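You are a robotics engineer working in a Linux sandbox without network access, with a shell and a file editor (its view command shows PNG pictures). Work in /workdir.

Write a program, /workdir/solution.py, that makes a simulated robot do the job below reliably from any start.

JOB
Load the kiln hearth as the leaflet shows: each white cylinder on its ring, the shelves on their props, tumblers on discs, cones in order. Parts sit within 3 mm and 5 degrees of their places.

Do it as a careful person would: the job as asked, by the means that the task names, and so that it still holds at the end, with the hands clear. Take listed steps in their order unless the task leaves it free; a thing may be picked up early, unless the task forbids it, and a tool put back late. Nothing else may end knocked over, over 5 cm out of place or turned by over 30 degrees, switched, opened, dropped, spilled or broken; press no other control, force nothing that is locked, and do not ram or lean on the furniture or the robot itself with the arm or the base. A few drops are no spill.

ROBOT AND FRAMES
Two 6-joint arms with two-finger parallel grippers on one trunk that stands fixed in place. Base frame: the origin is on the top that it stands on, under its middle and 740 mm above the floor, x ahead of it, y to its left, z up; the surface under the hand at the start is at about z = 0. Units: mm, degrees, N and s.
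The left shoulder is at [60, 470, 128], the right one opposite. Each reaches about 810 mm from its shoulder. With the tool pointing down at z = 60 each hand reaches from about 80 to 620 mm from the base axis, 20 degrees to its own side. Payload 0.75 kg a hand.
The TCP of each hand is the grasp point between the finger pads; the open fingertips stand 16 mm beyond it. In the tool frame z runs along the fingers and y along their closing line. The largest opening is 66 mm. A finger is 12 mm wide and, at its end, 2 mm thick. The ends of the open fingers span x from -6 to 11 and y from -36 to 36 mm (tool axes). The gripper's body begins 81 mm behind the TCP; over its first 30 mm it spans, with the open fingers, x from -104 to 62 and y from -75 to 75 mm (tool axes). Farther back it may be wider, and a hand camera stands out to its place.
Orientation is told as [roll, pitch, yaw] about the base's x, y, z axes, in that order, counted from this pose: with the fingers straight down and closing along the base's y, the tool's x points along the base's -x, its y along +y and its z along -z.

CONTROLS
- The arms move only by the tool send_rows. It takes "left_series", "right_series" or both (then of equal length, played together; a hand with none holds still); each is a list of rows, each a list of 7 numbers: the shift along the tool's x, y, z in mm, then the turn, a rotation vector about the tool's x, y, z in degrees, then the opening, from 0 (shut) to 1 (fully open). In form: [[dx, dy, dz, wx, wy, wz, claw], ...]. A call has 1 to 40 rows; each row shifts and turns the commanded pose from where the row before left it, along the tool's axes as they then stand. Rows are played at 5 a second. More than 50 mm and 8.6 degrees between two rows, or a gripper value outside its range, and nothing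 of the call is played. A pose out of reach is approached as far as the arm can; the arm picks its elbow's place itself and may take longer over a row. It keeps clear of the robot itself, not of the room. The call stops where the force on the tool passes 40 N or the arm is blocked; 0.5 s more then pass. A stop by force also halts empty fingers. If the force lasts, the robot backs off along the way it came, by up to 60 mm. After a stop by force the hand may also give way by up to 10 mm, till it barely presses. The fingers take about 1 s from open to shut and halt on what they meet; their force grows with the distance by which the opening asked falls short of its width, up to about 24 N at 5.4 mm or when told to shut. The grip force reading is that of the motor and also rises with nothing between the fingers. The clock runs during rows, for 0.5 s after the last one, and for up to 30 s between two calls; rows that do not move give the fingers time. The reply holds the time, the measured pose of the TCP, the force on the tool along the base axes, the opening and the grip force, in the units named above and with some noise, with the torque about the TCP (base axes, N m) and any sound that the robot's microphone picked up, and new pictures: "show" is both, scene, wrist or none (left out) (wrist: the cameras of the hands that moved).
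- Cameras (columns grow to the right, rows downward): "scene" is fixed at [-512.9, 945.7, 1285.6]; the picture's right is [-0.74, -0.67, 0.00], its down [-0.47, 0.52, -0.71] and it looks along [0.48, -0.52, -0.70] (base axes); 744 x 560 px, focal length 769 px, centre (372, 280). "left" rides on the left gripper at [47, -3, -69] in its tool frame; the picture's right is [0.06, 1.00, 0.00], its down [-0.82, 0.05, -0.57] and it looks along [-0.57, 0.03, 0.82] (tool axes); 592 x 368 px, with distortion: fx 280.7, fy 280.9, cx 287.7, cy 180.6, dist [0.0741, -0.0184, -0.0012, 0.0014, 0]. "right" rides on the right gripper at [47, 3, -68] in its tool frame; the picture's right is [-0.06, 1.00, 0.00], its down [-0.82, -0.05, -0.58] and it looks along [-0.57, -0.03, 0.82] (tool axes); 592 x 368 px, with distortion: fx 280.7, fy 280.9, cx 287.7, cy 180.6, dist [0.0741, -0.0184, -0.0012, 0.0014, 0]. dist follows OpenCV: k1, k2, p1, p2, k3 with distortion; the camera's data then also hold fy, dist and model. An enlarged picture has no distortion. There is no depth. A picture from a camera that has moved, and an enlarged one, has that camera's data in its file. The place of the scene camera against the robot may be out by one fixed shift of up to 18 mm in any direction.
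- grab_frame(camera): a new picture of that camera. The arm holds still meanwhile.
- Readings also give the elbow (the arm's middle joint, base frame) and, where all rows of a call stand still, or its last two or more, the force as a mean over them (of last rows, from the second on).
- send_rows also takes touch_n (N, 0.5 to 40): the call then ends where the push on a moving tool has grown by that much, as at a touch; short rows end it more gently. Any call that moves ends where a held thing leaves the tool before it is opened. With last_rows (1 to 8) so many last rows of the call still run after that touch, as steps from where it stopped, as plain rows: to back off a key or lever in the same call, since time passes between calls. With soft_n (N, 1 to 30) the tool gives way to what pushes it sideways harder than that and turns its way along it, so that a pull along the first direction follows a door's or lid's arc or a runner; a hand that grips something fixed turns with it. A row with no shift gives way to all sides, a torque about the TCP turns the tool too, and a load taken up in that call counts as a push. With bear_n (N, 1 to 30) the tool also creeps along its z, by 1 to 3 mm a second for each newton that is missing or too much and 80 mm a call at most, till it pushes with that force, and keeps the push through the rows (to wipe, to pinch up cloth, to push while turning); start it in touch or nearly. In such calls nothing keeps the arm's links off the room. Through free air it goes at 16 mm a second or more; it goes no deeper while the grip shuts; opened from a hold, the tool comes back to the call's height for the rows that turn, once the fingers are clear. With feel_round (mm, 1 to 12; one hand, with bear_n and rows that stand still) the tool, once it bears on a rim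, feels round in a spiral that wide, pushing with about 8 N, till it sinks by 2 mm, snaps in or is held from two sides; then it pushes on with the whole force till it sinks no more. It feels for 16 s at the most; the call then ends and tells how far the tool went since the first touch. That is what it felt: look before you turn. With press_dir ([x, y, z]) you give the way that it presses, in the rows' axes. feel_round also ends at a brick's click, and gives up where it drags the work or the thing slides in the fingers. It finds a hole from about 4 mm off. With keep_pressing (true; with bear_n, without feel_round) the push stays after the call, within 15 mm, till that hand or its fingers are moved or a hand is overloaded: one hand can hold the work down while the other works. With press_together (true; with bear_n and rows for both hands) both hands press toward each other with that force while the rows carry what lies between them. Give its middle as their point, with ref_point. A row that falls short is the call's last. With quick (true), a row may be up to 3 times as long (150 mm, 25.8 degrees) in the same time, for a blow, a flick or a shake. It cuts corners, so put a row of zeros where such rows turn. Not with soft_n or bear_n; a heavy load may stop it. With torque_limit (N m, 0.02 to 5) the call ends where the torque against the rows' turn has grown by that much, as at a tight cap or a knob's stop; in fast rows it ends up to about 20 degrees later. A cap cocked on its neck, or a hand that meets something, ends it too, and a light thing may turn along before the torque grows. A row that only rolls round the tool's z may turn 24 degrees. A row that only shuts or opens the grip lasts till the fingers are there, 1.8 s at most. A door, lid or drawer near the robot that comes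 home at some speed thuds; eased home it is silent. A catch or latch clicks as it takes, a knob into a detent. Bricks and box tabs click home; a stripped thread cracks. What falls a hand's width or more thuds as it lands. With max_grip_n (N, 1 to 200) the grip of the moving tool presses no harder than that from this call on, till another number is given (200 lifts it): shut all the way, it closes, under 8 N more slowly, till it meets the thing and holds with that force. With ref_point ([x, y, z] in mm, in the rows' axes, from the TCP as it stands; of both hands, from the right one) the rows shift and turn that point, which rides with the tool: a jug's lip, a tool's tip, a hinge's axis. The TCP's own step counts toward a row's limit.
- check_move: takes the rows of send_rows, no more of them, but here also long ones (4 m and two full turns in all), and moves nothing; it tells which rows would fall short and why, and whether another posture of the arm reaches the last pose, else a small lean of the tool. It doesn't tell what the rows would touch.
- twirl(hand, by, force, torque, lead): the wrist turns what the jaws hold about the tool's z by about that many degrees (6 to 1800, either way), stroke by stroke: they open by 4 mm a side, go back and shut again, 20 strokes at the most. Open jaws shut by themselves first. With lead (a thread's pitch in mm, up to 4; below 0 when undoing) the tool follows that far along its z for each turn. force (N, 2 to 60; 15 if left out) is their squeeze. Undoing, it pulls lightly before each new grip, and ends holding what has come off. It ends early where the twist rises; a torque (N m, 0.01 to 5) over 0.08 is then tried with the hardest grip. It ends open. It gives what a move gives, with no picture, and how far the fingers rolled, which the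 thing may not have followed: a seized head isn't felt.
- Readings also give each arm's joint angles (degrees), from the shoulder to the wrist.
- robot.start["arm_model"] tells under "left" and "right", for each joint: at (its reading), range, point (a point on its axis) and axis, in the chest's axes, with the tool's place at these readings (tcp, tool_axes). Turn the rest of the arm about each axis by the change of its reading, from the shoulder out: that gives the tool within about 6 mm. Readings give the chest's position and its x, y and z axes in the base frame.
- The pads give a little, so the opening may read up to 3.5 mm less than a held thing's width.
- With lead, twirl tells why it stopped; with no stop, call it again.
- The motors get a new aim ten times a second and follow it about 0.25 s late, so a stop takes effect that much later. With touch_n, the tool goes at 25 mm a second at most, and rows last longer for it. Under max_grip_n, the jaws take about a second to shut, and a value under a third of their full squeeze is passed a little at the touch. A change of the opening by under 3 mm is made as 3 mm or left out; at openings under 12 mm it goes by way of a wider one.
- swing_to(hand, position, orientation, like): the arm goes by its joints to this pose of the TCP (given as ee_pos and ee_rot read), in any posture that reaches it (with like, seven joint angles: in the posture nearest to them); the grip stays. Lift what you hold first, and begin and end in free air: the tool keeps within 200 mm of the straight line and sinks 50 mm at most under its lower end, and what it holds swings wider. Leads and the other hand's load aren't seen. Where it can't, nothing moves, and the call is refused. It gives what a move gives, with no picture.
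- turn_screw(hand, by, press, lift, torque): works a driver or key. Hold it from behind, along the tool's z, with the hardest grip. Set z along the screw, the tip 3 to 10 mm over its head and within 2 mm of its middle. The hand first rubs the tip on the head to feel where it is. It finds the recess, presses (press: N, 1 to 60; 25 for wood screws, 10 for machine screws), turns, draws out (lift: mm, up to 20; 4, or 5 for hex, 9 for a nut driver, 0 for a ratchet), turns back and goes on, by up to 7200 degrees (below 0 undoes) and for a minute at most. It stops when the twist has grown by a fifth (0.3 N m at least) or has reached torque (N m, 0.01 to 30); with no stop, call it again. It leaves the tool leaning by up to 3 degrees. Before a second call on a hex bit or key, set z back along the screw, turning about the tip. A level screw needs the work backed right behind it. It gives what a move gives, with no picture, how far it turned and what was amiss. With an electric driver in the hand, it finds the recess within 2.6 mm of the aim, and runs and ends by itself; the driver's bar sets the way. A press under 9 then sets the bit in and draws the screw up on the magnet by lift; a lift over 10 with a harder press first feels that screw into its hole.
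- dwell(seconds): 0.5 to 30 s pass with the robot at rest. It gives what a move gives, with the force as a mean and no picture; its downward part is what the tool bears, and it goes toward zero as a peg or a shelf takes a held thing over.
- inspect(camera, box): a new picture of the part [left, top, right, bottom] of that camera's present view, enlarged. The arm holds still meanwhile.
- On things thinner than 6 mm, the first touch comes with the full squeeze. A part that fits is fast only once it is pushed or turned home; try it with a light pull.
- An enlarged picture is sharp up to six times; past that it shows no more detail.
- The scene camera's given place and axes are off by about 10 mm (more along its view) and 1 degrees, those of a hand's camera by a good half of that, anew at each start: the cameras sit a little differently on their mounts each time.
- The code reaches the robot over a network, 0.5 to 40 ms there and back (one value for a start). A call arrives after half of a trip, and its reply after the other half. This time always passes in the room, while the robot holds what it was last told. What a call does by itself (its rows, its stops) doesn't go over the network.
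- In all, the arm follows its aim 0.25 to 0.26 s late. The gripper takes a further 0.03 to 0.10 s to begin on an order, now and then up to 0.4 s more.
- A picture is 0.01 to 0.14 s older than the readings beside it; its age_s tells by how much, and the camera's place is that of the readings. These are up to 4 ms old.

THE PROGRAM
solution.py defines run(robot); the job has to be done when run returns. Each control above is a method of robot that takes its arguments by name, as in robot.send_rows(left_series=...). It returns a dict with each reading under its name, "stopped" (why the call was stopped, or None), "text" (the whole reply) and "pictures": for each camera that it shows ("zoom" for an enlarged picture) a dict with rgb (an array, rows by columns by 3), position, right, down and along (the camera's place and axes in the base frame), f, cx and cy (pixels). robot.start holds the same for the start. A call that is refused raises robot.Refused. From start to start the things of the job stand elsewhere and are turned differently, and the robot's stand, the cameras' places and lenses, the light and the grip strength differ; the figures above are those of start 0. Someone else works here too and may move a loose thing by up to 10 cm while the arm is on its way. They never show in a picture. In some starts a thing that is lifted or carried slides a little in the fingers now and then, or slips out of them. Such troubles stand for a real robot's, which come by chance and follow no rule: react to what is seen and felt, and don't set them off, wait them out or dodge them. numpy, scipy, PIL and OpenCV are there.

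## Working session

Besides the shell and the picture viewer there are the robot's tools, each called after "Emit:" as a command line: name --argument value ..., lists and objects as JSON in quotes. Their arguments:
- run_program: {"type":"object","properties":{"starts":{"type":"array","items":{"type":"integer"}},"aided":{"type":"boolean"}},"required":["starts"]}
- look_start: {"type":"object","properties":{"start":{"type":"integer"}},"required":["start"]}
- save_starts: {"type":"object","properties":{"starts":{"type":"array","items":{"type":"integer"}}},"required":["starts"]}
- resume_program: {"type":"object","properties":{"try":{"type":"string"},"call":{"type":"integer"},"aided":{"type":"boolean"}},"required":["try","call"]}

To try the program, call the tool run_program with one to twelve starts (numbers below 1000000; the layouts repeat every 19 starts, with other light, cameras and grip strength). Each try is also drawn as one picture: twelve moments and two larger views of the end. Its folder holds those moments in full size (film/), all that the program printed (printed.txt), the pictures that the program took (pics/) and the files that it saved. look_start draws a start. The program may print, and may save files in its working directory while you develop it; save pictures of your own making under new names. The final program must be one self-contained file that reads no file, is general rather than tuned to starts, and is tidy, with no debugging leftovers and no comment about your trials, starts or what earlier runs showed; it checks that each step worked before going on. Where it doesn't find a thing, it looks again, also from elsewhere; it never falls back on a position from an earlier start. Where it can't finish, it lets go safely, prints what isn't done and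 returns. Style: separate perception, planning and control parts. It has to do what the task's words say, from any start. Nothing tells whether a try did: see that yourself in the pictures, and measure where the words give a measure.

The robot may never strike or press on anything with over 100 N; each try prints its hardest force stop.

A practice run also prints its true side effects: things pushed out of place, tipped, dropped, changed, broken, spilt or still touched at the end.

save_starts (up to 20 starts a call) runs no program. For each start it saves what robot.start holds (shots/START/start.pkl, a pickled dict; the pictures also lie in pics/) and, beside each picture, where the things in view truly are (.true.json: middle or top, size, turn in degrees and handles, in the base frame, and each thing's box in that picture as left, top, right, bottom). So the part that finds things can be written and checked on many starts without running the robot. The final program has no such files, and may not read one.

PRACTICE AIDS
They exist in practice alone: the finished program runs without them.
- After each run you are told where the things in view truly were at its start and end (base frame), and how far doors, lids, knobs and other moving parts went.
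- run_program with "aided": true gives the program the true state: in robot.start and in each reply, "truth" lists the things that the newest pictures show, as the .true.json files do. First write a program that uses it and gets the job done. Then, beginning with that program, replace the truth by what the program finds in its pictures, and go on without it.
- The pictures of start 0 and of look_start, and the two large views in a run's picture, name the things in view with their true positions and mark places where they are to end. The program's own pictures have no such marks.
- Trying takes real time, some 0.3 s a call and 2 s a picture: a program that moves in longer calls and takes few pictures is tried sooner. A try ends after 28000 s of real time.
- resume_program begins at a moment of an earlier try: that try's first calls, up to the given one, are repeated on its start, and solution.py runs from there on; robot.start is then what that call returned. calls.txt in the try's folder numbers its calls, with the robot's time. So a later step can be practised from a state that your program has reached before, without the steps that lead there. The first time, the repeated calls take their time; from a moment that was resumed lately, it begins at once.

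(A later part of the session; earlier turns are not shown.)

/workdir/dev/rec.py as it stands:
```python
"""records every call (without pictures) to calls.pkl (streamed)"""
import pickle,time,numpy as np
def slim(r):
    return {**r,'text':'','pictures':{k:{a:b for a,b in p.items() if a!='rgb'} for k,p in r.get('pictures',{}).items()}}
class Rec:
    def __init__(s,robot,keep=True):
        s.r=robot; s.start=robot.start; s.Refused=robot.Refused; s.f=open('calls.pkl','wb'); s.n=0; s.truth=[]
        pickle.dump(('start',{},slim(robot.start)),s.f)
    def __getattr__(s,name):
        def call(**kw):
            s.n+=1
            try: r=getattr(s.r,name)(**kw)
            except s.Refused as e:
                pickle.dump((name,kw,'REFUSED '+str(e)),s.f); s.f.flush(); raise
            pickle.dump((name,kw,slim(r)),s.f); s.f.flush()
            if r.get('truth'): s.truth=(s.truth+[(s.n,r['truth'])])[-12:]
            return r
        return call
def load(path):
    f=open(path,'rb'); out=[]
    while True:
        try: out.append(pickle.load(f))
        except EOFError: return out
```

Emit:
run_program --starts '[395,1053,318,385,1098,1042,382,400,401,402,403,409]'

```text
start 395: the program ran to its end; ended at 1306 s after 986 calls; force stops 0; side effects: none; picture: runs/063_start395/film.png
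truly, at the start (base frame, mm): kiln hearth middle [326.0, 43.0, 23.0], turned -90.0 degrees; shelf prop middle [293.0, 446.0, 47.0], turned -63.0 degrees; shelf prop middle [159.0, 281.0, 38.0], turned -17.0 degrees; shelf prop middle [228.0, 517.0, 38.0], turned -48.0 degrees; shelf prop middle [262.0, 255.0, 47.0], turned 39.0 degrees; narrow porcelain cylinder middle [632.0, -401.0, 30.0], turned 141.0 degrees; medium porcelain cylinder middle [421.0, -337.0, 36.0], turned 114.0 degrees; wide porcelain cylinder middle [641.0, -291.0, 24.0], turned 166.0 degrees; kiln shelf middle [462.0, 325.0, 22.0], turned -90.0 degrees; firing disc middle [81.0, -189.0, 4.0], turned 58.0 degrees; dipped tumbler middle [283.0, -152.0, 35.0], turned 57.0 degrees; kiln shelf middle [372.0, 325.0, 22.0], turned -90.0 degrees; firing disc middle [521.0, -482.0, 4.0], turned 0.0 degrees; dipped tumbler middle [382.0, -262.0, 35.0], turned -90.0 degrees; cone plaque middle [303.0, -292.0, 16.0], turned -90.0 degrees; witness cone middle [346.0, -390.0, 39.0], turned 58.0 degrees
truly, at the end (base frame, mm): kiln hearth middle [326.0, 43.0, 23.0], turned -90.0 degrees; shelf prop middle [384.0, 136.0, 79.0], turned 89.0 degrees; shelf prop middle [296.0, -51.0, 79.0], turned 89.0 degrees; shelf prop middle [298.0, 137.0, 79.0], turned -91.0 degrees; shelf prop middle [382.0, -53.0, 79.0], turned 90.0 degrees; narrow porcelain cylinder middle [298.0, 82.0, 76.0], turned -164.0 degrees; medium porcelain cylinder middle [298.0, 8.0, 73.0], turned 142.0 degrees; wide porcelain cylinder middle [384.0, 41.0, 70.0], turned -154.0 degrees; kiln shelf middle [384.0, 42.0, 121.0], turned 90.0 degrees; firing disc middle [384.0, -12.0, 130.0], turned -2.0 degrees; dipped tumbler middle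 [385.0, 97.0, 160.0], turned -55.0 degrees; kiln shelf middle [298.0, 43.0, 121.0], turned 90.0 degrees; firing disc middle [384.0, 97.0, 130.0], turned -178.0 degrees; dipped tumbler middle [384.0, -13.0, 160.0], turned 8.0 degrees; cone plaque middle [298.0, 82.0, 133.0], turned -90.0 degrees; witness cone middle [297.0, 118.0, 161.0], turned 29.0 degrees
loaded 18

start 1053: the program ran to its end; ended at 1615 s after 1317 calls; force stops 0; side effects: none; picture: runs/063_start1053/film.png
truly, at the start (base frame, mm): kiln hearth middle [340.0, 35.0, 23.0], turned -83.0 degrees; shelf prop middle [241.0, 437.0, 47.0], turned -30.0 degrees; shelf prop middle [174.0, 188.0, 38.0], turned -178.0 degrees; shelf prop middle [646.0, 315.0, 38.0], turned -113.0 degrees; shelf prop middle [265.0, 302.0, 47.0], turned 127.0 degrees; narrow porcelain cylinder middle [350.0, -451.0, 30.0], turned -74.0 degrees; medium porcelain cylinder middle [574.0, -344.0, 27.0], turned 8.0 degrees; wide porcelain cylinder middle [450.0, -230.0, 33.0], turned 83.0 degrees; kiln shelf middle [462.0, 325.0, 22.0], turned -90.0 degrees; firing disc middle [600.0, -263.0, 4.0], turned 39.0 degrees; dipped tumbler middle [413.0, -152.0, 35.0], turned 58.0 degrees; kiln shelf middle [372.0, 325.0, 22.0], turned -90.0 degrees; firing disc middle [287.0, -343.0, 13.0], turned -56.0 degrees; dipped tumbler middle [382.0, -262.0, 35.0], turned -90.0 degrees; cone plaque middle [227.0, -508.0, 7.0], turned -95.0 degrees; witness cone middle [227.0, -207.0, 39.0], turned 91.0 degrees
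truly, at the end (base frame, mm): kiln hearth middle [340.0, 35.0, 23.0], turned -83.0 degrees; shelf prop middle [409.0, -52.0, 79.0], turned 97.0 degrees; shelf prop middle [386.0, 135.0, 79.0], turned 97.0 degrees; shelf prop middle [300.0, 125.0, 79.0], turned 97.0 degrees; shelf prop middle [325.0, -62.0, 79.0], turned -83.0 degrees; narrow porcelain cylinder middle [308.0, 71.0, 76.0], turned -79.0 degrees; medium porcelain cylinder middle [317.0, -3.0, 73.0], turned 89.0 degrees; wide porcelain cylinder middle [398.0, 42.0, 70.0], turned 21.0 degrees; kiln shelf middle [398.0, 42.0, 121.0], turned -83.0 degrees; firing disc middle [404.0, -13.0, 130.0], turned 66.0 degrees; dipped tumbler middle [391.0, 97.0, 160.0], turned 6.0 degrees; kiln shelf middle [313.0, 32.0, 121.0], turned 97.0 degrees; firing disc middle [392.0, 96.0, 130.0], turned -138.0 degrees; dipped tumbler middle [405.0, -13.0, 160.0], turned -145.0 degrees; cone plaque middle [308.0, 70.0, 133.0], turned -83.0 degrees; witness cone middle [302.0, 106.0, 161.0], turned 36.0 degrees
loaded 18

start 318: the program ran to its end; ended at 1305 s after 1051 calls; force stops 0; side effects: none; picture: runs/063_start318/film.png
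truly, at the start (base frame, mm): kiln hearth middle [354.0, 37.0, 23.0], turned -90.0 degrees; shelf prop middle [200.0, 269.0, 44.0], turned 117.0 degrees; shelf prop middle [183.0, 375.0, 38.0], turned -77.0 degrees; shelf prop middle [159.0, 196.0, 38.0], turned 100.0 degrees; shelf prop middle [290.0, 351.0, 47.0], turned 174.0 degrees; narrow porcelain cylinder middle [499.0, -442.0, 30.0], turned -65.0 degrees; medium porcelain cylinder middle [465.0, -350.0, 36.0], turned -90.0 degrees; wide porcelain cylinder middle [314.0, -266.0, 33.0], turned -77.0 degrees; kiln shelf middle [462.0, 325.0, 22.0], turned -90.0 degrees; firing disc middle [463.0, -274.0, 13.0], turned 86.0 degrees; dipped tumbler middle [382.0, -177.0, 35.0], turned -90.0 degrees; kiln shelf middle [372.0, 325.0, 22.0], turned -90.0 degrees; firing disc middle [369.0, -421.0, 4.0], turned 74.0 degrees; dipped tumbler middle [382.0, -262.0, 35.0], turned -90.0 degrees; cone plaque middle [185.0, -328.0, 12.0], turned 114.0 degrees; witness cone middle [410.0, -329.0, 39.0], turned 115.0 degrees
truly, at the end (base frame, mm): kiln hearth middle [354.0, 37.0, 23.0], turned -90.0 degrees; shelf prop middle [326.0, 130.0, 79.0], turned 90.0 degrees; shelf prop middle [327.0, -57.0, 79.0], turned 90.0 degrees; shelf prop middle [413.0, 130.0, 79.0], turned -90.0 degrees; shelf prop middle [411.0, -57.0, 79.0], turned -90.0 degrees; narrow porcelain cylinder middle [326.0, 76.0, 76.0], turned -33.0 degrees; medium porcelain cylinder middle [326.0, 2.0, 73.0], turned -107.0 degrees; wide porcelain cylinder middle [411.0, 37.0, 70.0], turned 161.0 degrees; kiln shelf middle [326.0, 38.0, 121.0], turned -90.0 degrees; firing disc middle [412.0, 92.0, 130.0], turned 39.0 degrees; dipped tumbler middle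 [413.0, 93.0, 160.0], turned -59.0 degrees; kiln shelf middle [413.0, 37.0, 121.0], turned 90.0 degrees; firing disc middle [413.0, -18.0, 130.0], turned 58.0 degrees; dipped tumbler middle [413.0, -18.0, 160.0], turned 2.0 degrees; cone plaque middle [325.0, 77.0, 133.0], turned -90.0 degrees; witness cone middle [324.0, 114.0, 161.0], turned 29.0 degrees
loaded 18

start 385: the program ran to its end; ended at 1656 s after 1267 calls; force stops 0; side effects: none; picture: runs/063_start385/film.png
truly, at the start (base frame, mm): kiln hearth middle [340.0, 27.0, 23.0], turned -92.0 degrees; shelf prop middle [272.0, 420.0, 47.0], turned 76.0 degrees; shelf prop middle [198.0, 537.0, 38.0], turned 162.0 degrees; shelf prop middle [298.0, 225.0, 47.0], turned 4.0 degrees; narrow porcelain cylinder middle [163.0, -167.0, 18.0], turned 88.0 degrees; medium porcelain cylinder middle [638.0, -259.0, 27.0], turned -88.0 degrees; wide porcelain cylinder middle [390.0, -154.0, 33.0], turned 0.0 degrees; kiln shelf middle [462.0, 325.0, 22.0], turned -90.0 degrees; firing disc middle [288.0, -216.0, 13.0], turned 31.0 degrees; dipped tumbler middle [567.0, -250.0, 26.0], turned -62.0 degrees; kiln shelf middle [372.0, 325.0, 22.0], turned -90.0 degrees; firing disc middle [442.0, -352.0, 13.0], turned 57.0 degrees; dipped tumbler middle [382.0, -262.0, 35.0], turned -90.0 degrees; cone plaque middle [96.0, -194.0, 7.0], turned -119.0 degrees; witness cone middle [411.0, -207.0, 39.0], turned 145.0 degrees; witness cone middle [459.0, -285.0, 39.0], turned -153.0 degrees
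truly, at the end (base frame, mm): kiln hearth middle [340.0, 27.0, 23.0], turned -92.0 degrees; shelf prop middle [315.0, 122.0, 79.0], turned 88.0 degrees; shelf prop middle [394.0, -69.0, 79.0], turned 88.0 degrees; shelf prop middle [401.0, 118.0, 79.0], turned -92.0 degrees; shelf prop middle [310.0, -66.0, 79.0], turned 88.0 degrees; narrow porcelain cylinder middle [313.0, 68.0, 76.0], turned -64.0 degrees; medium porcelain cylinder middle [310.0, -6.0, 73.0], turned -26.0 degrees; wide porcelain cylinder middle [398.0, 25.0, 70.0], turned 76.0 degrees; kiln shelf middle [312.0, 29.0, 121.0], turned -92.0 degrees; firing disc middle [397.0, -29.0, 130.0], turned -50.0 degrees; dipped tumbler middle [400.0, 82.0, 160.0], turned -94.0 degrees; kiln shelf middle [399.0, 25.0, 121.0], turned -92.0 degrees; firing disc middle [400.0, 81.0, 130.0], turned 60.0 degrees; dipped tumbler middle [397.0, -30.0, 160.0], turned -19.0 degrees; cone plaque middle [313.0, 68.0, 133.0], turned -92.0 degrees; witness cone middle [313.0, 100.0, 161.0], turned 148.0 degrees
loaded 18

start 1098: the program ran to its end; ended at 1306 s after 1011 calls; force stops 0; side effects: none; picture: runs/063_start1098/film.png
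truly, at the start (base frame, mm): kiln hearth middle [326.0, 43.0, 23.0], turned -90.0 degrees; shelf prop middle [293.0, 446.0, 47.0], turned -63.0 degrees; shelf prop middle [159.0, 281.0, 38.0], turned -17.0 degrees; shelf prop middle [228.0, 517.0, 38.0], turned -48.0 degrees; shelf prop middle [262.0, 255.0, 47.0], turned 39.0 degrees; narrow porcelain cylinder middle [632.0, -401.0, 30.0], turned 141.0 degrees; medium porcelain cylinder middle [421.0, -337.0, 36.0], turned 114.0 degrees; wide porcelain cylinder middle [641.0, -291.0, 24.0], turned 166.0 degrees; kiln shelf middle [462.0, 325.0, 22.0], turned -90.0 degrees; dipped tumbler middle [283.0, -152.0, 35.0], turned 57.0 degrees; kiln shelf middle [372.0, 325.0, 22.0], turned -90.0 degrees; firing disc middle [521.0, -482.0, 4.0], turned 0.0 degrees; dipped tumbler middle [382.0, -262.0, 35.0], turned -90.0 degrees; cone plaque middle [303.0, -292.0, 16.0], turned -90.0 degrees; witness cone middle [346.0, -390.0, 39.0], turned 58.0 degrees; witness cone middle [354.0, -479.0, 30.0], turned -143.0 degrees
truly, at the end (base frame, mm): kiln hearth middle [326.0, 43.0, 23.0], turned -90.0 degrees; shelf prop middle [298.0, 136.0, 79.0], turned -91.0 degrees; shelf prop middle [297.0, -52.0, 79.0], turned 89.0 degrees; shelf prop middle [385.0, 136.0, 79.0], turned 89.0 degrees; shelf prop middle [383.0, -52.0, 79.0], turned 90.0 degrees; narrow porcelain cylinder middle [298.0, 83.0, 76.0], turned -165.0 degrees; medium porcelain cylinder middle [297.0, 9.0, 73.0], turned 117.0 degrees; wide porcelain cylinder middle [384.0, 42.0, 70.0], turned -149.0 degrees; kiln shelf middle [298.0, 43.0, 121.0], turned 89.0 degrees; firing disc middle [383.0, -12.0, 130.0], turned -2.0 degrees; dipped tumbler middle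 [384.0, 97.0, 160.0], turned -59.0 degrees; kiln shelf middle [384.0, 43.0, 121.0], turned 90.0 degrees; firing disc middle [384.0, 97.0, 130.0], turned 152.0 degrees; dipped tumbler middle [384.0, -12.0, 160.0], turned -154.0 degrees; cone plaque middle [298.0, 83.0, 133.0], turned -91.0 degrees; witness cone middle [298.0, 120.0, 161.0], turned 28.0 degrees
loaded 18

start 1042: the program ran to its end; ended at 1268 s after 985 calls; force stops 0; side effects: none; picture: runs/063_start1042/film.png
truly, at the start (base frame, mm): kiln hearth middle [356.0, 36.0, 23.0], turned -87.0 degrees; shelf prop middle [293.0, 250.0, 47.0], turned -142.0 degrees; shelf prop middle [161.0, 336.0, 38.0], turned 56.0 degrees; shelf prop middle [205.0, 129.0, 38.0], turned 17.0 degrees; shelf prop middle [251.0, 340.0, 47.0], turned 52.0 degrees; narrow porcelain cylinder middle [503.0, -350.0, 39.0], turned -57.0 degrees; medium porcelain cylinder middle [434.0, -411.0, 32.0], turned -85.0 degrees; wide porcelain cylinder middle [490.0, -256.0, 33.0], turned 48.0 degrees; kiln shelf middle [462.0, 325.0, 22.0], turned -90.0 degrees; firing disc middle [94.0, -190.0, 4.0], turned 135.0 degrees; dipped tumbler middle [337.0, -194.0, 35.0], turned -7.0 degrees; kiln shelf middle [372.0, 325.0, 22.0], turned -90.0 degrees; firing disc middle [309.0, -464.0, 4.0], turned 116.0 degrees; dipped tumbler middle [382.0, -262.0, 35.0], turned -90.0 degrees; cone plaque middle [254.0, -215.0, 16.0], turned 86.0 degrees; witness cone middle [191.0, -466.0, 30.0], turned -169.0 degrees
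truly, at the end (base frame, mm): kiln hearth middle [356.0, 36.0, 23.0], turned -87.0 degrees; shelf prop middle [411.0, 132.0, 79.0], turned 93.0 degrees; shelf prop middle [324.0, 128.0, 79.0], turned -87.0 degrees; shelf prop middle [420.0, -56.0, 79.0], turned -87.0 degrees; shelf prop middle [332.0, -59.0, 79.0], turned 93.0 degrees; narrow porcelain cylinder middle [327.0, 75.0, 76.0], turned -19.0 degrees; medium porcelain cylinder middle [330.0, 1.0, 73.0], turned 102.0 degrees; wide porcelain cylinder middle [414.0, 38.0, 70.0], turned 57.0 degrees; kiln shelf middle [329.0, 35.0, 121.0], turned -87.0 degrees; firing disc middle [417.0, -16.0, 130.0], turned 63.0 degrees; dipped tumbler middle [413.0, 94.0, 160.0], turned 13.0 degrees; kiln shelf middle [415.0, 39.0, 121.0], turned -87.0 degrees; firing disc middle [413.0, 93.0, 130.0], turned -60.0 degrees; dipped tumbler middle [417.0, -15.0, 160.0], turned -52.0 degrees; cone plaque middle [327.0, 75.0, 133.0], turned -87.0 degrees; witness cone middle [324.0, 111.0, 161.0], turned 34.0 degrees
loaded 18

start 382: the program ran to its end; ended at 1180 s after 1019 calls; force stops 0; side effects: none; picture: runs/063_start382/film.png
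truly, at the start (base frame, mm): kiln hearth middle [357.0, 36.0, 23.0], turned -92.0 degrees; shelf prop middle [168.0, 314.0, 38.0], turned -113.0 degrees; shelf prop middle [199.0, 129.0, 38.0], turned -17.0 degrees; shelf prop middle [200.0, 349.0, 38.0], turned -180.0 degrees; shelf prop middle [272.0, 274.0, 47.0], turned 83.0 degrees; narrow porcelain cylinder middle [583.0, -307.0, 30.0], turned -55.0 degrees; medium porcelain cylinder middle [425.0, -347.0, 36.0], turned -169.0 degrees; wide porcelain cylinder middle [312.0, -257.0, 33.0], turned -157.0 degrees; kiln shelf middle [462.0, 325.0, 22.0], turned -90.0 degrees; firing disc middle [305.0, -177.0, 13.0], turned -90.0 degrees; dipped tumbler middle [392.0, -182.0, 35.0], turned -49.0 degrees; kiln shelf middle [372.0, 325.0, 22.0], turned -90.0 degrees; firing disc middle [260.0, -435.0, 4.0], turned -120.0 degrees; dipped tumbler middle [382.0, -262.0, 35.0], turned -90.0 degrees; cone plaque middle [147.0, -184.0, 7.0], turned -130.0 degrees; witness cone middle [150.0, -314.0, 30.0], turned 62.0 degrees
truly, at the end (base frame, mm): kiln hearth middle [357.0, 36.0, 23.0], turned -92.0 degrees; shelf prop middle [333.0, 131.0, 79.0], turned -92.0 degrees; shelf prop middle [326.0, -57.0, 79.0], turned 88.0 degrees; shelf prop middle [418.0, 129.0, 79.0], turned 88.0 degrees; shelf prop middle [412.0, -60.0, 79.0], turned 88.0 degrees; narrow porcelain cylinder middle [331.0, 77.0, 76.0], turned -15.0 degrees; medium porcelain cylinder middle [328.0, 3.0, 73.0], turned -139.0 degrees; wide porcelain cylinder middle [415.0, 33.0, 70.0], turned 95.0 degrees; kiln shelf middle [330.0, 38.0, 121.0], turned -92.0 degrees; firing disc middle [413.0, -22.0, 130.0], turned 175.0 degrees; dipped tumbler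 middle [417.0, 89.0, 160.0], turned -9.0 degrees; kiln shelf middle [416.0, 34.0, 121.0], turned -92.0 degrees; firing disc middle [417.0, 88.0, 130.0], turned 174.0 degrees; dipped tumbler middle [413.0, -23.0, 160.0], turned 0.0 degrees; cone plaque middle [330.0, 78.0, 133.0], turned -92.0 degrees; witness cone middle [334.0, 112.0, 161.0], turned -94.0 degrees
loaded 18

start 400: the program ran to its end; ended at 1369 s after 1168 calls; force stops 0; side effects: none; picture: runs/063_start400/film.png
truly, at the start (base frame, mm): kiln hearth middle [280.0, -113.0, 23.0], turned -93.0 degrees; shelf prop middle [249.0, 270.0, 47.0], turned -126.0 degrees; shelf prop middle [102.0, 160.0, 38.0], turned -15.0 degrees; shelf prop middle [181.0, 171.0, 47.0], turned -72.0 degrees; shelf prop middle [94.0, 255.0, 38.0], turned 10.0 degrees; narrow porcelain cylinder middle [109.0, -598.0, 30.0], turned -173.0 degrees; medium porcelain cylinder middle [592.0, -568.0, 27.0], turned 4.0 degrees; wide porcelain cylinder middle [255.0, -451.0, 33.0], turned 5.0 degrees; kiln shelf middle [412.0, 175.0, 22.0], turned -90.0 degrees; firing disc middle [62.0, -321.0, 4.0], turned -156.0 degrees; dipped tumbler middle [344.0, -351.0, 35.0], turned -169.0 degrees; kiln shelf middle [322.0, 175.0, 22.0], turned -90.0 degrees; firing disc middle [501.0, -464.0, 4.0], turned 176.0 degrees; dipped tumbler middle [332.0, -412.0, 35.0], turned -90.0 degrees; cone plaque middle [253.0, -347.0, 16.0], turned -66.0 degrees; witness cone middle [361.0, -587.0, 2.0], turned -175.0 degrees
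truly, at the end (base frame, mm): kiln hearth middle [280.0, -113.0, 23.0], turned -93.0 degrees; shelf prop middle [248.0, -204.0, 79.0], turned -93.0 degrees; shelf prop middle [258.0, -17.0, 79.0], turned 87.0 degrees; shelf prop middle [334.0, -209.0, 79.0], turned -93.0 degrees; shelf prop middle [344.0, -22.0, 79.0], turned 87.0 degrees; narrow porcelain cylinder middle [255.0, -70.0, 76.0], turned 175.0 degrees; medium porcelain cylinder middle [251.0, -144.0, 73.0], turned 125.0 degrees; wide porcelain cylinder middle [338.0, -116.0, 70.0], turned -50.0 degrees; kiln shelf middle [338.0, -114.0, 121.0], turned -93.0 degrees; firing disc middle [335.0, -170.0, 130.0], turned -52.0 degrees; dipped tumbler middle [341.0, -59.0, 160.0], turned -170.0 degrees; kiln shelf middle [253.0, -111.0, 121.0], turned -93.0 degrees; firing disc middle [341.0, -59.0, 130.0], turned -92.0 degrees; dipped tumbler middle [335.0, -169.0, 160.0], turned -58.0 degrees; cone plaque middle [255.0, -70.0, 133.0], turned -93.0 degrees; witness cone middle [259.0, -37.0, 161.0], turned -93.0 degrees
loaded 18

start 401: the program ran to its end; ended at 1229 s after 1030 calls; force stops 0; side effects: none; picture: runs/063_start401/film.png
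truly, at the start (base frame, mm): kiln hearth middle [357.0, 36.0, 23.0], turned -92.0 degrees; shelf prop middle [168.0, 314.0, 38.0], turned -113.0 degrees; shelf prop middle [199.0, 129.0, 38.0], turned -17.0 degrees; shelf prop middle [200.0, 349.0, 38.0], turned -180.0 degrees; shelf prop middle [272.0, 274.0, 47.0], turned 83.0 degrees; narrow porcelain cylinder middle [583.0, -307.0, 30.0], turned -55.0 degrees; medium porcelain cylinder middle [425.0, -347.0, 36.0], turned -169.0 degrees; wide porcelain cylinder middle [312.0, -257.0, 33.0], turned -157.0 degrees; kiln shelf middle [462.0, 325.0, 22.0], turned -90.0 degrees; firing disc middle [305.0, -177.0, 13.0], turned -90.0 degrees; dipped tumbler middle [392.0, -182.0, 35.0], turned -49.0 degrees; kiln shelf middle [372.0, 325.0, 22.0], turned -90.0 degrees; firing disc middle [260.0, -434.0, 4.0], turned -120.0 degrees; dipped tumbler middle [382.0, -262.0, 35.0], turned -90.0 degrees; cone plaque middle [147.0, -183.0, 7.0], turned -130.0 degrees; witness cone middle [150.0, -314.0, 30.0], turned 62.0 degrees
truly, at the end (base frame, mm): kiln hearth middle [357.0, 36.0, 23.0], turned -92.0 degrees; shelf prop middle [418.0, 128.0, 79.0], turned 88.0 degrees; shelf prop middle [325.0, -56.0, 79.0], turned 88.0 degrees; shelf prop middle [333.0, 131.0, 79.0], turned 88.0 degrees; shelf prop middle [411.0, -59.0, 79.0], turned 88.0 degrees; narrow porcelain cylinder middle [331.0, 78.0, 76.0], turned -10.0 degrees; medium porcelain cylinder middle [329.0, 3.0, 73.0], turned -140.0 degrees; wide porcelain cylinder middle [414.0, 34.0, 70.0], turned 111.0 degrees; kiln shelf middle [330.0, 37.0, 121.0], turned -92.0 degrees; firing disc middle [414.0, -21.0, 130.0], turned -177.0 degrees; dipped tumbler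 middle [418.0, 89.0, 160.0], turned -11.0 degrees; kiln shelf middle [416.0, 34.0, 121.0], turned -92.0 degrees; firing disc middle [418.0, 89.0, 130.0], turned -174.0 degrees; dipped tumbler middle [413.0, -22.0, 160.0], turned -86.0 degrees; cone plaque middle [331.0, 76.0, 133.0], turned -92.0 degrees; witness cone middle [334.0, 110.0, 161.0], turned -92.0 degrees
loaded 18

start 402: the program ran to its end; ended at 1158 s after 972 calls; force stops 0; side effects: none; picture: runs/063_start402/film.png
truly, at the start (base frame, mm): kiln hearth middle [351.0, -69.0, 23.0], turned -89.0 degrees; shelf prop middle [161.0, 20.0, 38.0], turned -53.0 degrees; shelf prop middle [290.0, 74.0, 40.0], turned -85.0 degrees; shelf prop middle [174.0, 215.0, 38.0], turned 98.0 degrees; shelf prop middle [150.0, 283.0, 38.0], turned -152.0 degrees; narrow porcelain cylinder middle [295.0, -410.0, 39.0], turned -151.0 degrees; medium porcelain cylinder middle [675.0, -423.0, 27.0], turned 66.0 degrees; wide porcelain cylinder middle [246.0, -523.0, 25.0], turned 122.0 degrees; kiln shelf middle [462.0, 225.0, 22.0], turned -90.0 degrees; firing disc middle [112.0, -288.0, 4.0], turned 86.0 degrees; dipped tumbler middle [440.0, -303.0, 35.0], turned 103.0 degrees; kiln shelf middle [372.0, 225.0, 22.0], turned -90.0 degrees; firing disc middle [579.0, -458.0, 4.0], turned 50.0 degrees; dipped tumbler middle [382.0, -362.0, 35.0], turned -90.0 degrees; cone plaque middle [452.0, -238.0, 16.0], turned 179.0 degrees; witness cone middle [393.0, -451.0, 39.0], turned -4.0 degrees
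truly, at the end (base frame, mm): kiln hearth middle [351.0, -69.0, 23.0], turned -89.0 degrees; shelf prop middle [324.0, -164.0, 79.0], turned -90.0 degrees; shelf prop middle [411.0, -163.0, 79.0], turned -89.0 degrees; shelf prop middle [409.0, 26.0, 79.0], turned -89.0 degrees; shelf prop middle [322.0, 25.0, 79.0], turned 90.0 degrees; narrow porcelain cylinder middle [324.0, -30.0, 76.0], turned 122.0 degrees; medium porcelain cylinder middle [325.0, -102.0, 73.0], turned 115.0 degrees; wide porcelain cylinder middle [409.0, -69.0, 70.0], turned -28.0 degrees; kiln shelf middle [409.0, -69.0, 121.0], turned -89.0 degrees; firing disc middle [409.0, -14.0, 130.0], turned -20.0 degrees; dipped tumbler middle [409.0, -14.0, 160.0], turned 75.0 degrees; kiln shelf middle [324.0, -70.0, 121.0], turned -90.0 degrees; firing disc middle [409.0, -124.0, 130.0], turned 86.0 degrees; dipped tumbler middle [410.0, -124.0, 160.0], turned -91.0 degrees; cone plaque middle [323.0, -30.0, 133.0], turned -89.0 degrees; witness cone middle [322.0, 3.0, 161.0], turned 150.0 degrees
loaded 18

start 403: the program ran to its end; ended at 1559 s after 1311 calls; force stops 0; side effects: none; picture: runs/063_start403/film.png
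truly, at the start (base frame, mm): kiln hearth middle [342.0, -73.0, 23.0], turned -101.0 degrees; shelf prop middle [169.0, 213.0, 38.0], turned -56.0 degrees; shelf prop middle [272.0, 114.0, 47.0], turned -179.0 degrees; shelf prop middle [581.0, 296.0, 38.0], turned 32.0 degrees; narrow porcelain cylinder middle [334.0, -538.0, 30.0], turned 108.0 degrees; medium porcelain cylinder middle [393.0, -442.0, 36.0], turned 123.0 degrees; wide porcelain cylinder middle [421.0, -643.0, 24.0], turned -109.0 degrees; kiln shelf middle [462.0, 225.0, 22.0], turned -90.0 degrees; firing disc middle [565.0, -517.0, 4.0], turned -91.0 degrees; dipped tumbler middle [587.0, -384.0, 26.0], turned -134.0 degrees; kiln shelf middle [372.0, 225.0, 22.0], turned -90.0 degrees; firing disc middle [431.0, -269.0, 13.0], turned -13.0 degrees; dipped tumbler middle [382.0, -362.0, 35.0], turned -90.0 degrees; cone plaque middle [184.0, -313.0, 13.0], turned 18.0 degrees; witness cone middle [177.0, -419.0, 30.0], turned 89.0 degrees; witness cone middle [191.0, -365.0, 30.0], turned -29.0 degrees
truly, at the end (base frame, mm): kiln hearth middle [342.0, -73.0, 23.0], turned -101.0 degrees; shelf prop middle [416.0, 8.0, 79.0], turned 79.0 degrees; shelf prop middle [382.0, -175.0, 79.0], turned -101.0 degrees; shelf prop middle [332.0, 24.0, 79.0], turned -100.0 degrees; shelf prop middle [298.0, -161.0, 79.0], turned -101.0 degrees; narrow porcelain cylinder middle [321.0, -28.0, 76.0], turned 17.0 degrees; medium porcelain cylinder middle [307.0, -101.0, 73.0], turned 121.0 degrees; wide porcelain cylinder middle [399.0, -84.0, 70.0], turned -47.0 degrees; kiln shelf middle [399.0, -84.0, 121.0], turned -101.0 degrees; firing disc middle [389.0, -137.0, 130.0], turned -45.0 degrees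; dipped tumbler middle [408.0, -30.0, 160.0], turned -98.0 degrees; kiln shelf middle [315.0, -68.0, 121.0], turned 80.0 degrees; firing disc middle [409.0, -30.0, 130.0], turned -24.0 degrees; dipped tumbler middle [389.0, -138.0, 160.0], turned -118.0 degrees; cone plaque middle [322.0, -29.0, 133.0], turned -100.0 degrees; witness cone middle [331.0, 4.0, 161.0], turned -101.0 degrees
loaded 18

start 409: the program ran to its end; ended at 1676 s after 1346 calls; force stops 0; side effects: none; picture: runs/063_start409/film.png
truly, at the start (base frame, mm): kiln hearth middle [343.0, 90.0, 23.0], turned -92.0 degrees; shelf prop middle [239.0, 598.0, 38.0], turned -9.0 degrees; shelf prop middle [142.0, 357.0, 38.0], turned 80.0 degrees; shelf prop middle [296.0, 253.0, 47.0], turned -86.0 degrees; shelf prop middle [200.0, 126.0, 38.0], turned 173.0 degrees; narrow porcelain cylinder middle [300.0, -294.0, 39.0], turned -6.0 degrees; medium porcelain cylinder middle [174.0, -356.0, 27.0], turned 143.0 degrees; wide porcelain cylinder middle [414.0, -390.0, 24.0], turned -5.0 degrees; kiln shelf middle [462.0, 375.0, 22.0], turned -90.0 degrees; firing disc middle [99.0, -184.0, 4.0], turned 47.0 degrees; dipped tumbler middle [456.0, -211.0, 35.0], turned -26.0 degrees; kiln shelf middle [372.0, 375.0, 22.0], turned -90.0 degrees; firing disc middle [252.0, -385.0, 4.0], turned -86.0 degrees; dipped tumbler middle [382.0, -212.0, 35.0], turned -90.0 degrees; cone plaque middle [242.0, -137.0, 16.0], turned -90.0 degrees; witness cone middle [367.0, -59.0, 27.0], turned -176.0 degrees
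truly, at the end (base frame, mm): kiln hearth middle [343.0, 90.0, 23.0], turned -92.0 degrees; shelf prop middle [318.0, 184.0, 79.0], turned -92.0 degrees; shelf prop middle [405.0, 181.0, 79.0], turned -92.0 degrees; shelf prop middle [398.0, -6.0, 79.0], turned -92.0 degrees; shelf prop middle [312.0, -3.0, 79.0], turned -92.0 degrees; narrow porcelain cylinder middle [316.0, 130.0, 76.0], turned -39.0 degrees; medium porcelain cylinder middle [314.0, 56.0, 73.0], turned -4.0 degrees; wide porcelain cylinder middle [400.0, 87.0, 70.0], turned -100.0 degrees; kiln shelf middle [315.0, 90.0, 121.0], turned -92.0 degrees; firing disc middle [400.0, 33.0, 130.0], turned -84.0 degrees; dipped tumbler middle [403.0, 142.0, 160.0], turned 45.0 degrees; kiln shelf middle [401.0, 86.0, 121.0], turned -92.0 degrees; firing disc middle [404.0, 141.0, 130.0], turned -50.0 degrees; dipped tumbler middle [400.0, 33.0, 160.0], turned -122.0 degrees; cone plaque middle [317.0, 131.0, 133.0], turned -91.0 degrees; witness cone middle [316.0, 164.0, 161.0], turned 148.0 degrees
loaded 18
```

```bash
cd /workdir; N=1500 python dev/sum.py 063 | cut -c1-1600; cat dev/live.py | sed -n 1,72p
```

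```text
063_start1042 |130 ncyli R30=0.3/0.0 |175 wcyli R30=0.3/0.0 |229 mcyli R3=0.7/0.0 |272 rrprop R30=1.1/0.2 |317 frprop L20=1.2/0.1 |366 rlprop L10=0.9/0.1 |417 flprop L10=0.2/0.0 |465 rshel L15=0.5/0.0 |507 fshel L5=0.8/0.2 |554 ldisc R40=0.3/0.0 |601 rdisc R20=1.1/0.0 |639 gtumb R50=0.6/0.0 |685 btumb R30 <689 tile is no longer where it was> |705 btumb R30=1.6/0.0 |747 plaq R30=1.6/0.3 |792 tile R10=1.0/0.3 |841 ycone R40=0.4/1.5 |887 pcone R40=0.4/1.0 |928 pcone R40=0.4/0.5 <985 END 18 t=1268 cpu=202 mem=278> 

063_start1053 |224 ncyli R20=0.2/0.0 |264 wcyli R30=0.7/0.0 |306 mcyli R10 <312 medium cylinder is not where it should be> |331 mcyli R10=0.6/0.0 |378 rrprop L30=1.0/0.1 |425 frprop L20=0.7/0.1 |470 rlprop L10=0.4/0.1 |510 flprop L30=0.6/0.3 |563 rshel L15=0.5/0.2 |601 fshel L0=0.9/0.1 |656 ldisc R40=1.4/0.0 |703 rdisc R20=0.2/0.0 |740 gtumb R50=1.1/0.0 |784 btumb R30=0.4/0.0 |826 plaq R12s-7 c19 relay . |854 plaq R30 <869 right arm stopped: held thing left tool> |977 plaq R30=1.4/0.0 |1026 tile R10=1.0/0.2 |1079 ycone R40=0.2/0.8 |1130 pcone R30 .=0.3/0.4 |1199 pcone R20=0.3/1.4 <1269 FAULT plaque 1.05> |1269 plaq L0 =1.9/0.0 <1317 END 18 t=1615 cpu=869 mem=373> 

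063_start1098 |127 ncyli R20=0.8/0.0 |167 wcyli R20=0.7/0.0 |208 mcyli R10=0.6/0.0 |253 rrprop L30=0.4/0.0 |304 frprop L20=0.4/0.3 |348 rlprop L10=0.2/0.0 |392 flprop L10=0.2/0.1 |453 rshel L10=0.5/0.1 |499 fshel L0=0.6/0.0 |551 ldisc R40=0.8/0.0 |592 rdisc R30=1.2/0.0 |631 gtumb R40=2.1/0.0 |670 gtumb L10=0.6/0.0 |707 btumb R20=1.4/0.0 |749 plaq R30=1.6/0.2 |794 tile R3=0.7/0.2 |866 ycone R40=0.4/1.5 |911 pcone R30=0.4/0.7 |954 pcone R20=1.2/5.2 <1011 END 18 t=1306 cpu=214 mem=276> 

063_start318 |134 ncyli R20=0.1/0.0 |185 wcyli R20=0.7/0.0 |227 mcyli R10=0.9/0.0 |270 rrprop L30 .=0.6/0.2 |354 frprop L20=0.9/0.0 |399 rlprop L10=0.9/0.2 |441 flprop L8=0.8/0.1 |492 rshel L15=1.2/0.1 |536 fshel L5=0.4/0.2 |590 ldisc R40=1.4/0.0 |636 rdisc R20=1.5/0.0 |677 gtumb R50=1.8/0.0 |725 btumb R30=0.9/0.0 |773 plaq R14 c12 relay . |805 plaq R30=1.3/0.1 |842 tile R10=1.9/0.7 |895 ycone R40=0.4/1.1 |945 pcone R30=0.1/0.4 |993 pcone R30=0.3/0.7 <1051 END 18 t=1305 cpu=201 mem=272> 

063_start382 |133 ncyli R30=0.2/0.0 |180 wcyli R30=0.7/0.0 |225 mcyli R10=0.5/0.0 |265 rrprop L40=0.6/0.3 |320 frprop L20=0.5/0.1 |358 rlprop L10=0.9/0.0 |402 flprop L0=0.4/0.1 |456 rshel L15=0.6/0.5 |495 fshel L5=0.6/0.1 |543 ldisc R40=0.6/0.0 |580 rdisc R20=1.3/0.0 |617 gtumb R50=0.4/0.0 |669 btumb R30=2.0/0.0 |722 plaq R20 c13 relay . |752 plaq R30 .=1.8/0.4 |811 tile R10=1.2/0.2 |865 ycone R40=0.4/1.5 |912 pcone R30=0.4/0.0 |959 pcone R30=0.3/0.1 <1019 END 18 t=1180 cpu=200 mem=275> 

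063_start385 |131 ncyli R10 c18 relay . |160 ncyli R40=0.5/0.0 |202 wcyli R20=0.6/0.0 |241 mcyli R20=0.6/0.0 |287 rrprop L30=0.5/0.2 |328 frprop L20=0.8/0.2 |368 rlprop L20=0.6/0.1 |409 flprop L10 c17 relay . |433 flprop L40=0.6/0.1 |484 rshel L15=1.3/0.0 |525 fshel L5=0.8/0.2 |575 ldisc R40=1.4/0.0 |615 rdisc R20=0.8/0.0 |659 gtumb R40=1.9/0.0 |698 btumb R20 .=1.2/0.0 |755 plaq R41s-7 c29 relay . |782 plaq R20=1.4/0.0 |823 tile R10=0.7/0.2 |887 ycone R30=0.2/0.3 |933 pcone R30=0.1/0.2 |978 pcone R30 c25 relay <998 purple cone was pushed aside> |1014 pcone R30 c24 relay <1033 purple cone was pushed aside> |1052 pcone R19 c44 relay . |1077 pcone R43 c24 relay . |1101 pcone R20=0.2/0.1 <1168 FAULT green tumbler 0.74> <1168 FAULT plaque 0.75> |1168 gtumb L20=0.8/0.0 <1231 FAULT plaque 1.61> |1231 plaq L10 =1.6/0.1 <1267 END 18 t=1656 cpu=298 mem=274> 

063_start395 |132 ncyli R20=0.5/0.0 |172 wcyli R30=0.8/0.0 |210 mcyli R10=0.6/0.0 |254 rrprop L30=0.5/0.0 |301 frprop L20=0.8/0.2 |335 rlprop L10=0.7/0.2 |376 flprop L10=0.9/0.4 |429 rshel L10=1.0/0.1 |468 fshel L0=0.4/0.2 |522 ldisc R40 <532 disc is not where it should be> |548 ldisc R40=0.9/0.0 |601 rdisc R30=0.3/0.0 |642 gtumb R40=1.0/0.0 |690 btumb R20=0.9/0.0 |730 plaq R30=1.6/0.1 |779 tile R3=1.7/0.1 |836 ycone R40=0.6/2.6 |880 pcone R30=0.2/0.9 |924 pcone R20=0.4/0.4 <986 END 18 t=1306 cpu=210 mem=280> 

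063_start400 |228 ncyli R40=1.2/0.0 |266 wcyli R10=0.5/0.0 |302 mcyli R10=0.7/0.0 |338 rrprop R40=1.3/0.1 |379 frprop L10 relay . |409 frprop R20=0.7/0.2 |450 rlprop L20=0.6/0.3 |493 flprop L30=0.4/0.0 |544 rshel L40=0.9/0.2 |586 fshel L25=0.9/0.1 |637 ldisc R10=1.1/0.0 |678 rdisc R40 <684 disc is not where it should be> |700 rdisc R10 <704 there is no room for that grasp on disc> |718 rdisc R10=1.3/0.0 |761 gtumb R10=0.9/0.0 |801 btumb R0=1.0/0.0 |841 plaq R10=1.2/0.2 |878 tile R0=0.9/0.2 |930 ycone R0 c38 relay . |960 ycone R43 c18=0.6/2.4 |1005 pcone R10=0.2/0.5 |1050 pcone R20=0.3/0.1 <1121 FAULT plaque 0.80> |1121 plaq R0 =1.6/0.0 <1168 END 18 t=1369 cpu=255 mem=286> 

063_start401 |134 ncyli R30=1.2/0.0 |171 wcyli R20=1.1/0.0 |215 mcyli R10=1.0/0.0 |254 rrprop L40=0.7/0.1 |294 frprop L20=1.1/0.1 |333 rlprop L10=0.6/0.1 |375 flprop L10=0.4/0.0 |423 rshel L15=0.6/0.2 |461 fshel L5=1.5/0.2 <523 FAULT front shelf 0.78> |523 fshel L10=0.5/0.0 |571 ldisc R37=1.0/0.0 |614 rdisc R20=0.6/0.0 |655 gtumb R50=0.6/0.0 |696 btumb R40 c21 relay . |725 btumb R40=1.1/0.0 |763 plaq R20 c13 relay . |791 plaq R30=1.3/0.0 |830 tile R10=0.6/0.0 |880 ycone R40=0.2/0.7 |922 pcone R30=0.2/1.0 |968 pcone R30=0.4/0.4 <1030 END 18 t=1229 cpu=230 mem=271> 

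063_start402 |135 ncyli R10=0.7/0.0 |170 wcyli R10=0.6/0.0 |217 mcyli R20=1.5/0.0 |254 rrprop R18=0.1/0.2 |291 frprop R30=0.5/0.3 |327 rlprop L20=0.4/0.1 |369 flprop L10=0.9/0.1 |418 rshel L35=1.1/0.1 |457 fshel L25=1.1/0.4 |522 ldisc R20=0.8/0.0 |563 rdisc R10=1.1/0.0 |598 gtumb R30=1.1/0.0 |639 btumb R10=1.0/0.0 |680 plaq R24s14 c30 relay <691 fingers did not close squarely on plaque> |706 plaq R24s14 c35 relay . |735 plaq R10=1.6/0.1 |770 tile R0=2.0/0.0 |826 ycone R20=0.4/0.1 |872 pcone R30=0.4/0.3 |914 pcone R10=0.4/0.2 <972 END 18 t=1158 cpu=206 mem=279> 

063_start403 |133 ncyli R10=1.1/0.0 |165 wcyli R10=0.5/0.0 |208 mcyli R0 <214 medium cylinder is not where it should be> |230 mcyli R20=0.6/0.0 |270 rrprop R20=0.7/0.0 |313 frprop L40=0.6/0.0 |357 rlprop L20=0.5/0.1 |401 flprop L20=0.8/0.1 |450 rshel L45=0.4/0.2 |497 fshel L25=1.2/0.0 |556 ldisc R20=1.0/0.0 |594 rdisc R10=0.6/0.0 |631 gtumb R20 .=1.2/0.0 |686 btumb R10=0.9/0.0 |725 plaq R14=1.8/0.1 |760 tile R10=1.5/0.3 <834 FAULT front right prop 2.69> |834 frprop[tile] R0 relay . |865 frprop[plaq] L20 relay . |896 frprop[shel] R0 relay . |926 frprop R0=1.3/0.1 |965 fshel R0=0.5/0.2 |1004 plaq L20=1.0/0.1 |1049 tile R0=0.8/0.1 |1102 ycone R30 <1111 right arm stopped: a row fell short> |1112 ycone R30=0.2/0.8 |1156 pcone R20=0.2/0.2 |1204 pcone R0=0.2/0.4 <1274 FAULT plaque 1.03> |1274 plaq R20 =1.1/0.1 <1311 END 18 t=1559 cpu=243 mem=277> 

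063_start409 |226 ncyli R40=0.9/0.0 |261 wcyli R30=0.9/0.0 |311 mcyli R20=0.5/0.0 |348 rrprop L20=0.6/0.2 |391 frprop L10=0.6/0.0 |433 rlprop L30=0.6/0.1 |470 flprop L30=0.5/0.2 |521 rshel L5=0.9/0.4 |558 fshel L5=0.2/0.0 |608 ldisc R30 c20 relay . |638 ldisc L20 <649 disc is not where it should be> |683 ldisc L40=1.7/0.0 |727 rdisc R30=1.9/0.0 |768 gtumb R50 <791 green tumbler can't be set down as it is held> . |823 gtumb L20=2.1/0.0 |860 gtumb L10=1.0/0.0 |896 btumb R30=1.1/0.0 |949 plaq[pcone] R10 relay . |978 plaq L20=1.6/0.1 |1026 tile R20=2.0/0.3 |1087 ycone R39 c39 relay . |1116 ycone R42 c19 . <1159 yellow cone can't be set down as it is held> . |1188 ycone L30=0.3/0.4 |1231 pcone R40=0.4/0.0 |1284 pcone R40=0.5/1.0 <1346 END 18 t=1676 cpu=481 mem=305> 

"""dev hooks for live runs: log, snap, checkpoint, resume"""
import lib,os,io,traceback,resource
from lib import *
from rec import Rec
G=vars(lib); ST={'n':0,'robot':None,'base':0,'t':0}
OUT=open('log.txt','a')
def now():
    return ST['base']+ST['robot'].n
def log(*a):
    print(f"[{now()}]",*a,file=OUT,flush=True)
os.makedirs('snap',exist_ok=True)
def snap(name,views,bodies,others=()):
    for i,v in enumerate(views):
        cv2.imwrite(f'snap/{now():04d}_{name}{i}.jpg',draw(v,bodies,others),[1,80])
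    nm={id(v):k for k,v in statics().items()}
    pk=lambda B:[(nm.get(id(b.shape)) or [s.corners for s in b.shape.solids],b.pose) for b in B]
    pickle.dump(dict(views=[{**pack0(v),'rgb':cv2.imencode('.jpg',v.rgb,[1,96,cv2.IMWRITE_JPEG_SAMPLING_FACTOR,cv2.IMWRITE_JPEG_SAMPLING_FACTOR_444])[1]} for v in views],bodies=pk(bodies),others=pk(others)),open(f'snap/{now():04d}_{name}.pkl','wb'))
def pack0(v): return dict(f=v.focal,cx=v.centre[0]+.5,cy=v.centre[1]+.5,pose=v.pose,blk=[([s.corners for s in b.shape.solids],b.pose) for b in v.blockers])
def statics():
    d={}
    for k,v in G.items():
        if isinstance(v,(Shape,Kind,Body)): d[k]=v
    for i,s in enumerate(PLAN): d[f'slot{i}']=s
    for k in KINDS: d['shape '+k.name]=k.shape
    for k,v in BOARDS.items(): d[f'board{k}']=v
    d['robot']=ST['robot']
    return d
def dump(o,path):
    ids={id(v):k for k,v in statics().items()}
    class P(pickle.Pickler):
        def persistent_id(s,x): return ids.get(id(x))
    with open(path,'wb') as f: P(f).dump(o)
def undump(path):
    d=statics()
    class U(pickle.Unpickler):
        def persistent_load(s,k): return d[k]
    return U(open(path,'rb')).load()
def checkpoint(job):
    if now()>ST.get('cap',2100) or len(job.planner.failures)-ST.get('fails0',0)>ST.get('fails',12): raise RuntimeError('dev cap')
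    if len(job.world.loaded)>=ST.get('until',99): raise RuntimeError('dev done')
    os.makedirs('ck',exist_ok=True); dump(job,f'ck/{now()}.pkl'); a=job.cell.arms
    log(f"CHECKPOINT t={max(x.reply['time_s'] for x in a):.0f} cpu={time.process_time():.0f} mem={resource.getrusage(0).ru_maxrss//1000}")
def probe(h,goal,label):
    if not ST.get('probe'): return
    m=h.arm.model; t0=h.arm.tool; V=h.look_over_load(goal); t=part(h.thing.kind,h.thing.pose); top=transform(goal,Z*t.shape.corners[:,2].max())
    out=[]
    for lean in (0.05,3):
        f=register(V[:1],[t],top,(3,3,3,lean,lean,2),2.5,h.others); out+=[twist_between(nearest_symmetry(t.kind,goal,t.pose),f.shift@t.pose,top),f'{f.support:.2f}']
    log('   PROBE',label,'top',*out,'tool',twist_between(goal@h.grip,t0)[:3],h.arm.force); snap(label,V,[Body(t.shape,f.shift@t.pose)],h.others); h.arm.model=m
TR=open('trace.pkl','ab')
def trace(arm,trail,ways,free):
    pickle.dump(dict(n=now(),side=arm.side,start=trail[0],goal=trail[-1],rows=len(trail)-3,way=ways[-1],sag=arm.sag,band=arm.band,end=arm.joints,free=free,hold=arm.holding,t=arm.reply['time_s']),TR); TR.flush()
G.update(trace=trace,probe=probe,log=log,snap=snap,checkpoint=checkpoint)
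def begin(robot):
    r=Rec(robot,ST.get("keep",False)); ST['robot']=r
    if robot.start['time_s']>1:
        resume=[l.strip() for l in open('/workdir/resume.txt') if l.split('/')[-3].split('_')[1]==os.getcwd().split('/')[-1].split('_')[1]][-1]; log('RESUME',resume)
        ST['base']=int(os.path.basename(resume)[:-4]); job=undump(resume)
        vars(job).setdefault('uncovered',False); vars(job.planner).setdefault('random',np.random.default_rng(0)); vars(job.world).setdefault('trimmings',Counter())
        if abs(max(a.reply['time_s'] for a in job.cell.arms)-robot.start['time_s'])>8:
            for a in job.cell.arms: a.note(robot.start); a.anchor(); a.asked_opening=WIDEST
        ST['loaded0']=len(job.world.loaded); ST['fails0']=len(job.planner.failures)
        return job
    return Job(r)

# ---- dumps of the finder's inputs, and forced drops (practice only)
def pack_view(v):
    return {**pack0(v),'neutral':v.neutral,'rgb':cv2.imencode('.jpg',v.rgb,[1,96,cv2.IMWRITE_JPEG_SAMPLING_FACTOR,cv2.IMWRITE_JPEG_SAMPLING_FACTOR_444])[1]}
def unpack_view(d):
    v=unpack(d); v.neutral=d['neutral']; return v
def truth_now():
    return vars(ST['robot']).get('truth')
```

```bash
cd /workdir && grep -n "PLAN = " -B12 -A26 src/b2_things.py | cut -c1-140; python dev/show.py 063_start403 'check|FAULT|RESULT|by (left|right)' 440 930 | cut -c1-170
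```

```text
240-             for side in ("right", "left") for row, x in rows.items()}
241-    rear, front = (slot(f"{row} shelf", SHELF, x, 0, top(props[row, "left"]), [props[row, side] for side in sides])
242-                   for row, x in rows.items())
243-    discs = [slot(f"{side} disc", DISC, 43, 55 * sign, top(rear), [rear]) for side, sign in sides.items()]
244-    tumblers = [slot(kind.name, kind, *disc.pose[:2, 3], top(disc), [disc]) for kind, disc in zip((GREEN, BLUE), discs)]
245-    plaque = slot("plaque", PLAQUE, -43, 40, top(front), [front])
246-    tile = slot("tile", TILE, -43, -65, top(front), [front])
247-    cones = [slot(kind.name, kind, -43, 40 + y, top(plaque), [plaque], SOCKET_DEPTH)
248-             for kind, y in zip(CONES, SOCKETS)]
249-    return [*cups, *props.values(), rear, front, *discs, *tumblers, plaque, tile, *cones]
250-
251-
252:PLAN = leaflet_plan()
253-LEVELS = {kind: np.array([0, BOARD_TOP, SLAT_TOP, *(slot.level for slot in PLAN if slot.kind in (kind, WIDE, DISC))])
254-          for kind in KINDS}
255-LEVELS[SHELF] = LEVELS[SHELF][LEVELS[SHELF] != BOARD_TOP]   # on a board, the shelves lie on its slats
[450] check narrow cylinder 0.4 sup 0.71/163
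[450] check wide cylinder 0.1 sup 0.70/277
[450] check medium cylinder 0.2 sup 0.80/190
[450] check rear right prop 0.2 sup 0.80/273
[450] check front right prop 0.3 sup 0.74/231
[450] check rear left prop 0.2 sup 0.79/268
[450] check front left prop 0.3 sup 0.64/156
[450] rear shelf: shelf at [462.6 227.9 22.] by left tilt 45 skew 0 cost 6.2 final True to [401.6 -81.8 121.]
[497] RESULT rear shelf 0.4 mm 0.2 deg
[497] front shelf: shelf at [373.6 227.2 22.] by left tilt 25 skew 0 cost 2.8 final True to [316.9 -66.8 121.]
[532] RESULT front shelf 1.2 mm 0 deg
[544] check narrow cylinder 1.1 sup 0.49/28
[544] check wide cylinder 0.2 sup 0.76/88
[544] check medium cylinder 0.2 sup 0.67/38
[544] check rear right prop 0.3 sup 0.79/58
[544] check front right prop 0.1 sup 0.75/85
[544] check rear left prop 0.2 sup 0.91/49
[544] check front left prop 0.4 sup 0.64/13
[544] check rear shelf 0.2 sup 0.83/449
[544] check front shelf 0.9 sup 0.79/281
[556] check front shelf 0.5 sup 0.76/476
[556] left disc: disc at [435.1 -266.6 13.] by right tilt 20 skew 0 cost 5.4 final True to [411.1 -28.1 130.]
[594] RESULT left disc 1.0 mm 0 deg
[594] right disc: disc at [569.9 -512.1 4.] by right tilt 10 skew 0 cost 4.6 final True to [391.9 -136.4 130.]
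[631] RESULT right disc 0.6 mm 0 deg
[631] green tumbler: green tumbler at [591.6 -380.6 26.] by right tilt 20 skew 0 cost 2.5 final True to [410.9 -28.1 160.]
[686] RESULT green tumbler 1.2 mm 0 deg
[686] blue tumbler: blue tumbler at [387.1 -360.5 35.] by right tilt 10 skew 0 cost 1.2 final True to [391.8 -136.3 160.]
[725] RESULT blue tumbler 0.9 mm 0 deg
[725] plaque: plaque at [189.0 -313.0 12.6] by right tilt 14 skew 0 cost 2.8 final True to [324.2 -28.0 133.]
[760] RESULT plaque 1.8 mm 0.1 deg
[760] tile: tile at [209.3 -557.3 35.] by right tilt 10 skew 0 cost 1.5 final True to [305.9 -131.4 161.]
[809] RESULT tile 1.5 mm 0.3 deg
[822] check narrow cylinder 1.0 sup 0.74/21
[822] check wide cylinder 0.1 sup 0.65/75
[822] check medium cylinder 1.6 sup 0.73/33
[822] check rear right prop 0.3 sup 0.83/35
[822] check front right prop 2.7 sup 0.66/83
[822] check rear left prop 0.2 sup 0.86/90
[822] check front left prop 0.3 sup 0.84/18
[822] check rear shelf 0.2 sup 0.73/376
[822] check front shelf 0.5 sup 0.75/394
[822] check left disc 0.2 sup 0.86/121
[822] check right disc 0.4 sup 0.84/119
[822] check green tumbler 0.2 sup 0.80/218
[822] check blue tumbler 0.3 sup 0.78/153
[822] check plaque 0.6 sup 0.86/443
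[822] check tile 0.6 sup 0.71/278
[834] check front right prop 0.2 sup 0.69/59
[834] FAULT front right prop 2.7
[834] front right prop: tile at [305.7 -130.4 161.] by right tilt 0 skew 0 cost 1.6 final False to [420. -310. 44.]
[865] front right prop: plaque at [323.2 -28. 133.] by left tilt 20 skew 0 cost 3.3 final False to [280. 160. 16.]
[896] front right prop: shelf at [317.7 -68.0 121.] by right tilt 0 skew 0 cost 7.2 final False to [380. -620. 5.]
[926] front right prop: prop at [299.8 -151.4 78.5] by right tilt 0 skew 0 cost 1.6 final True to [300.5 -159.4 78.5]
```

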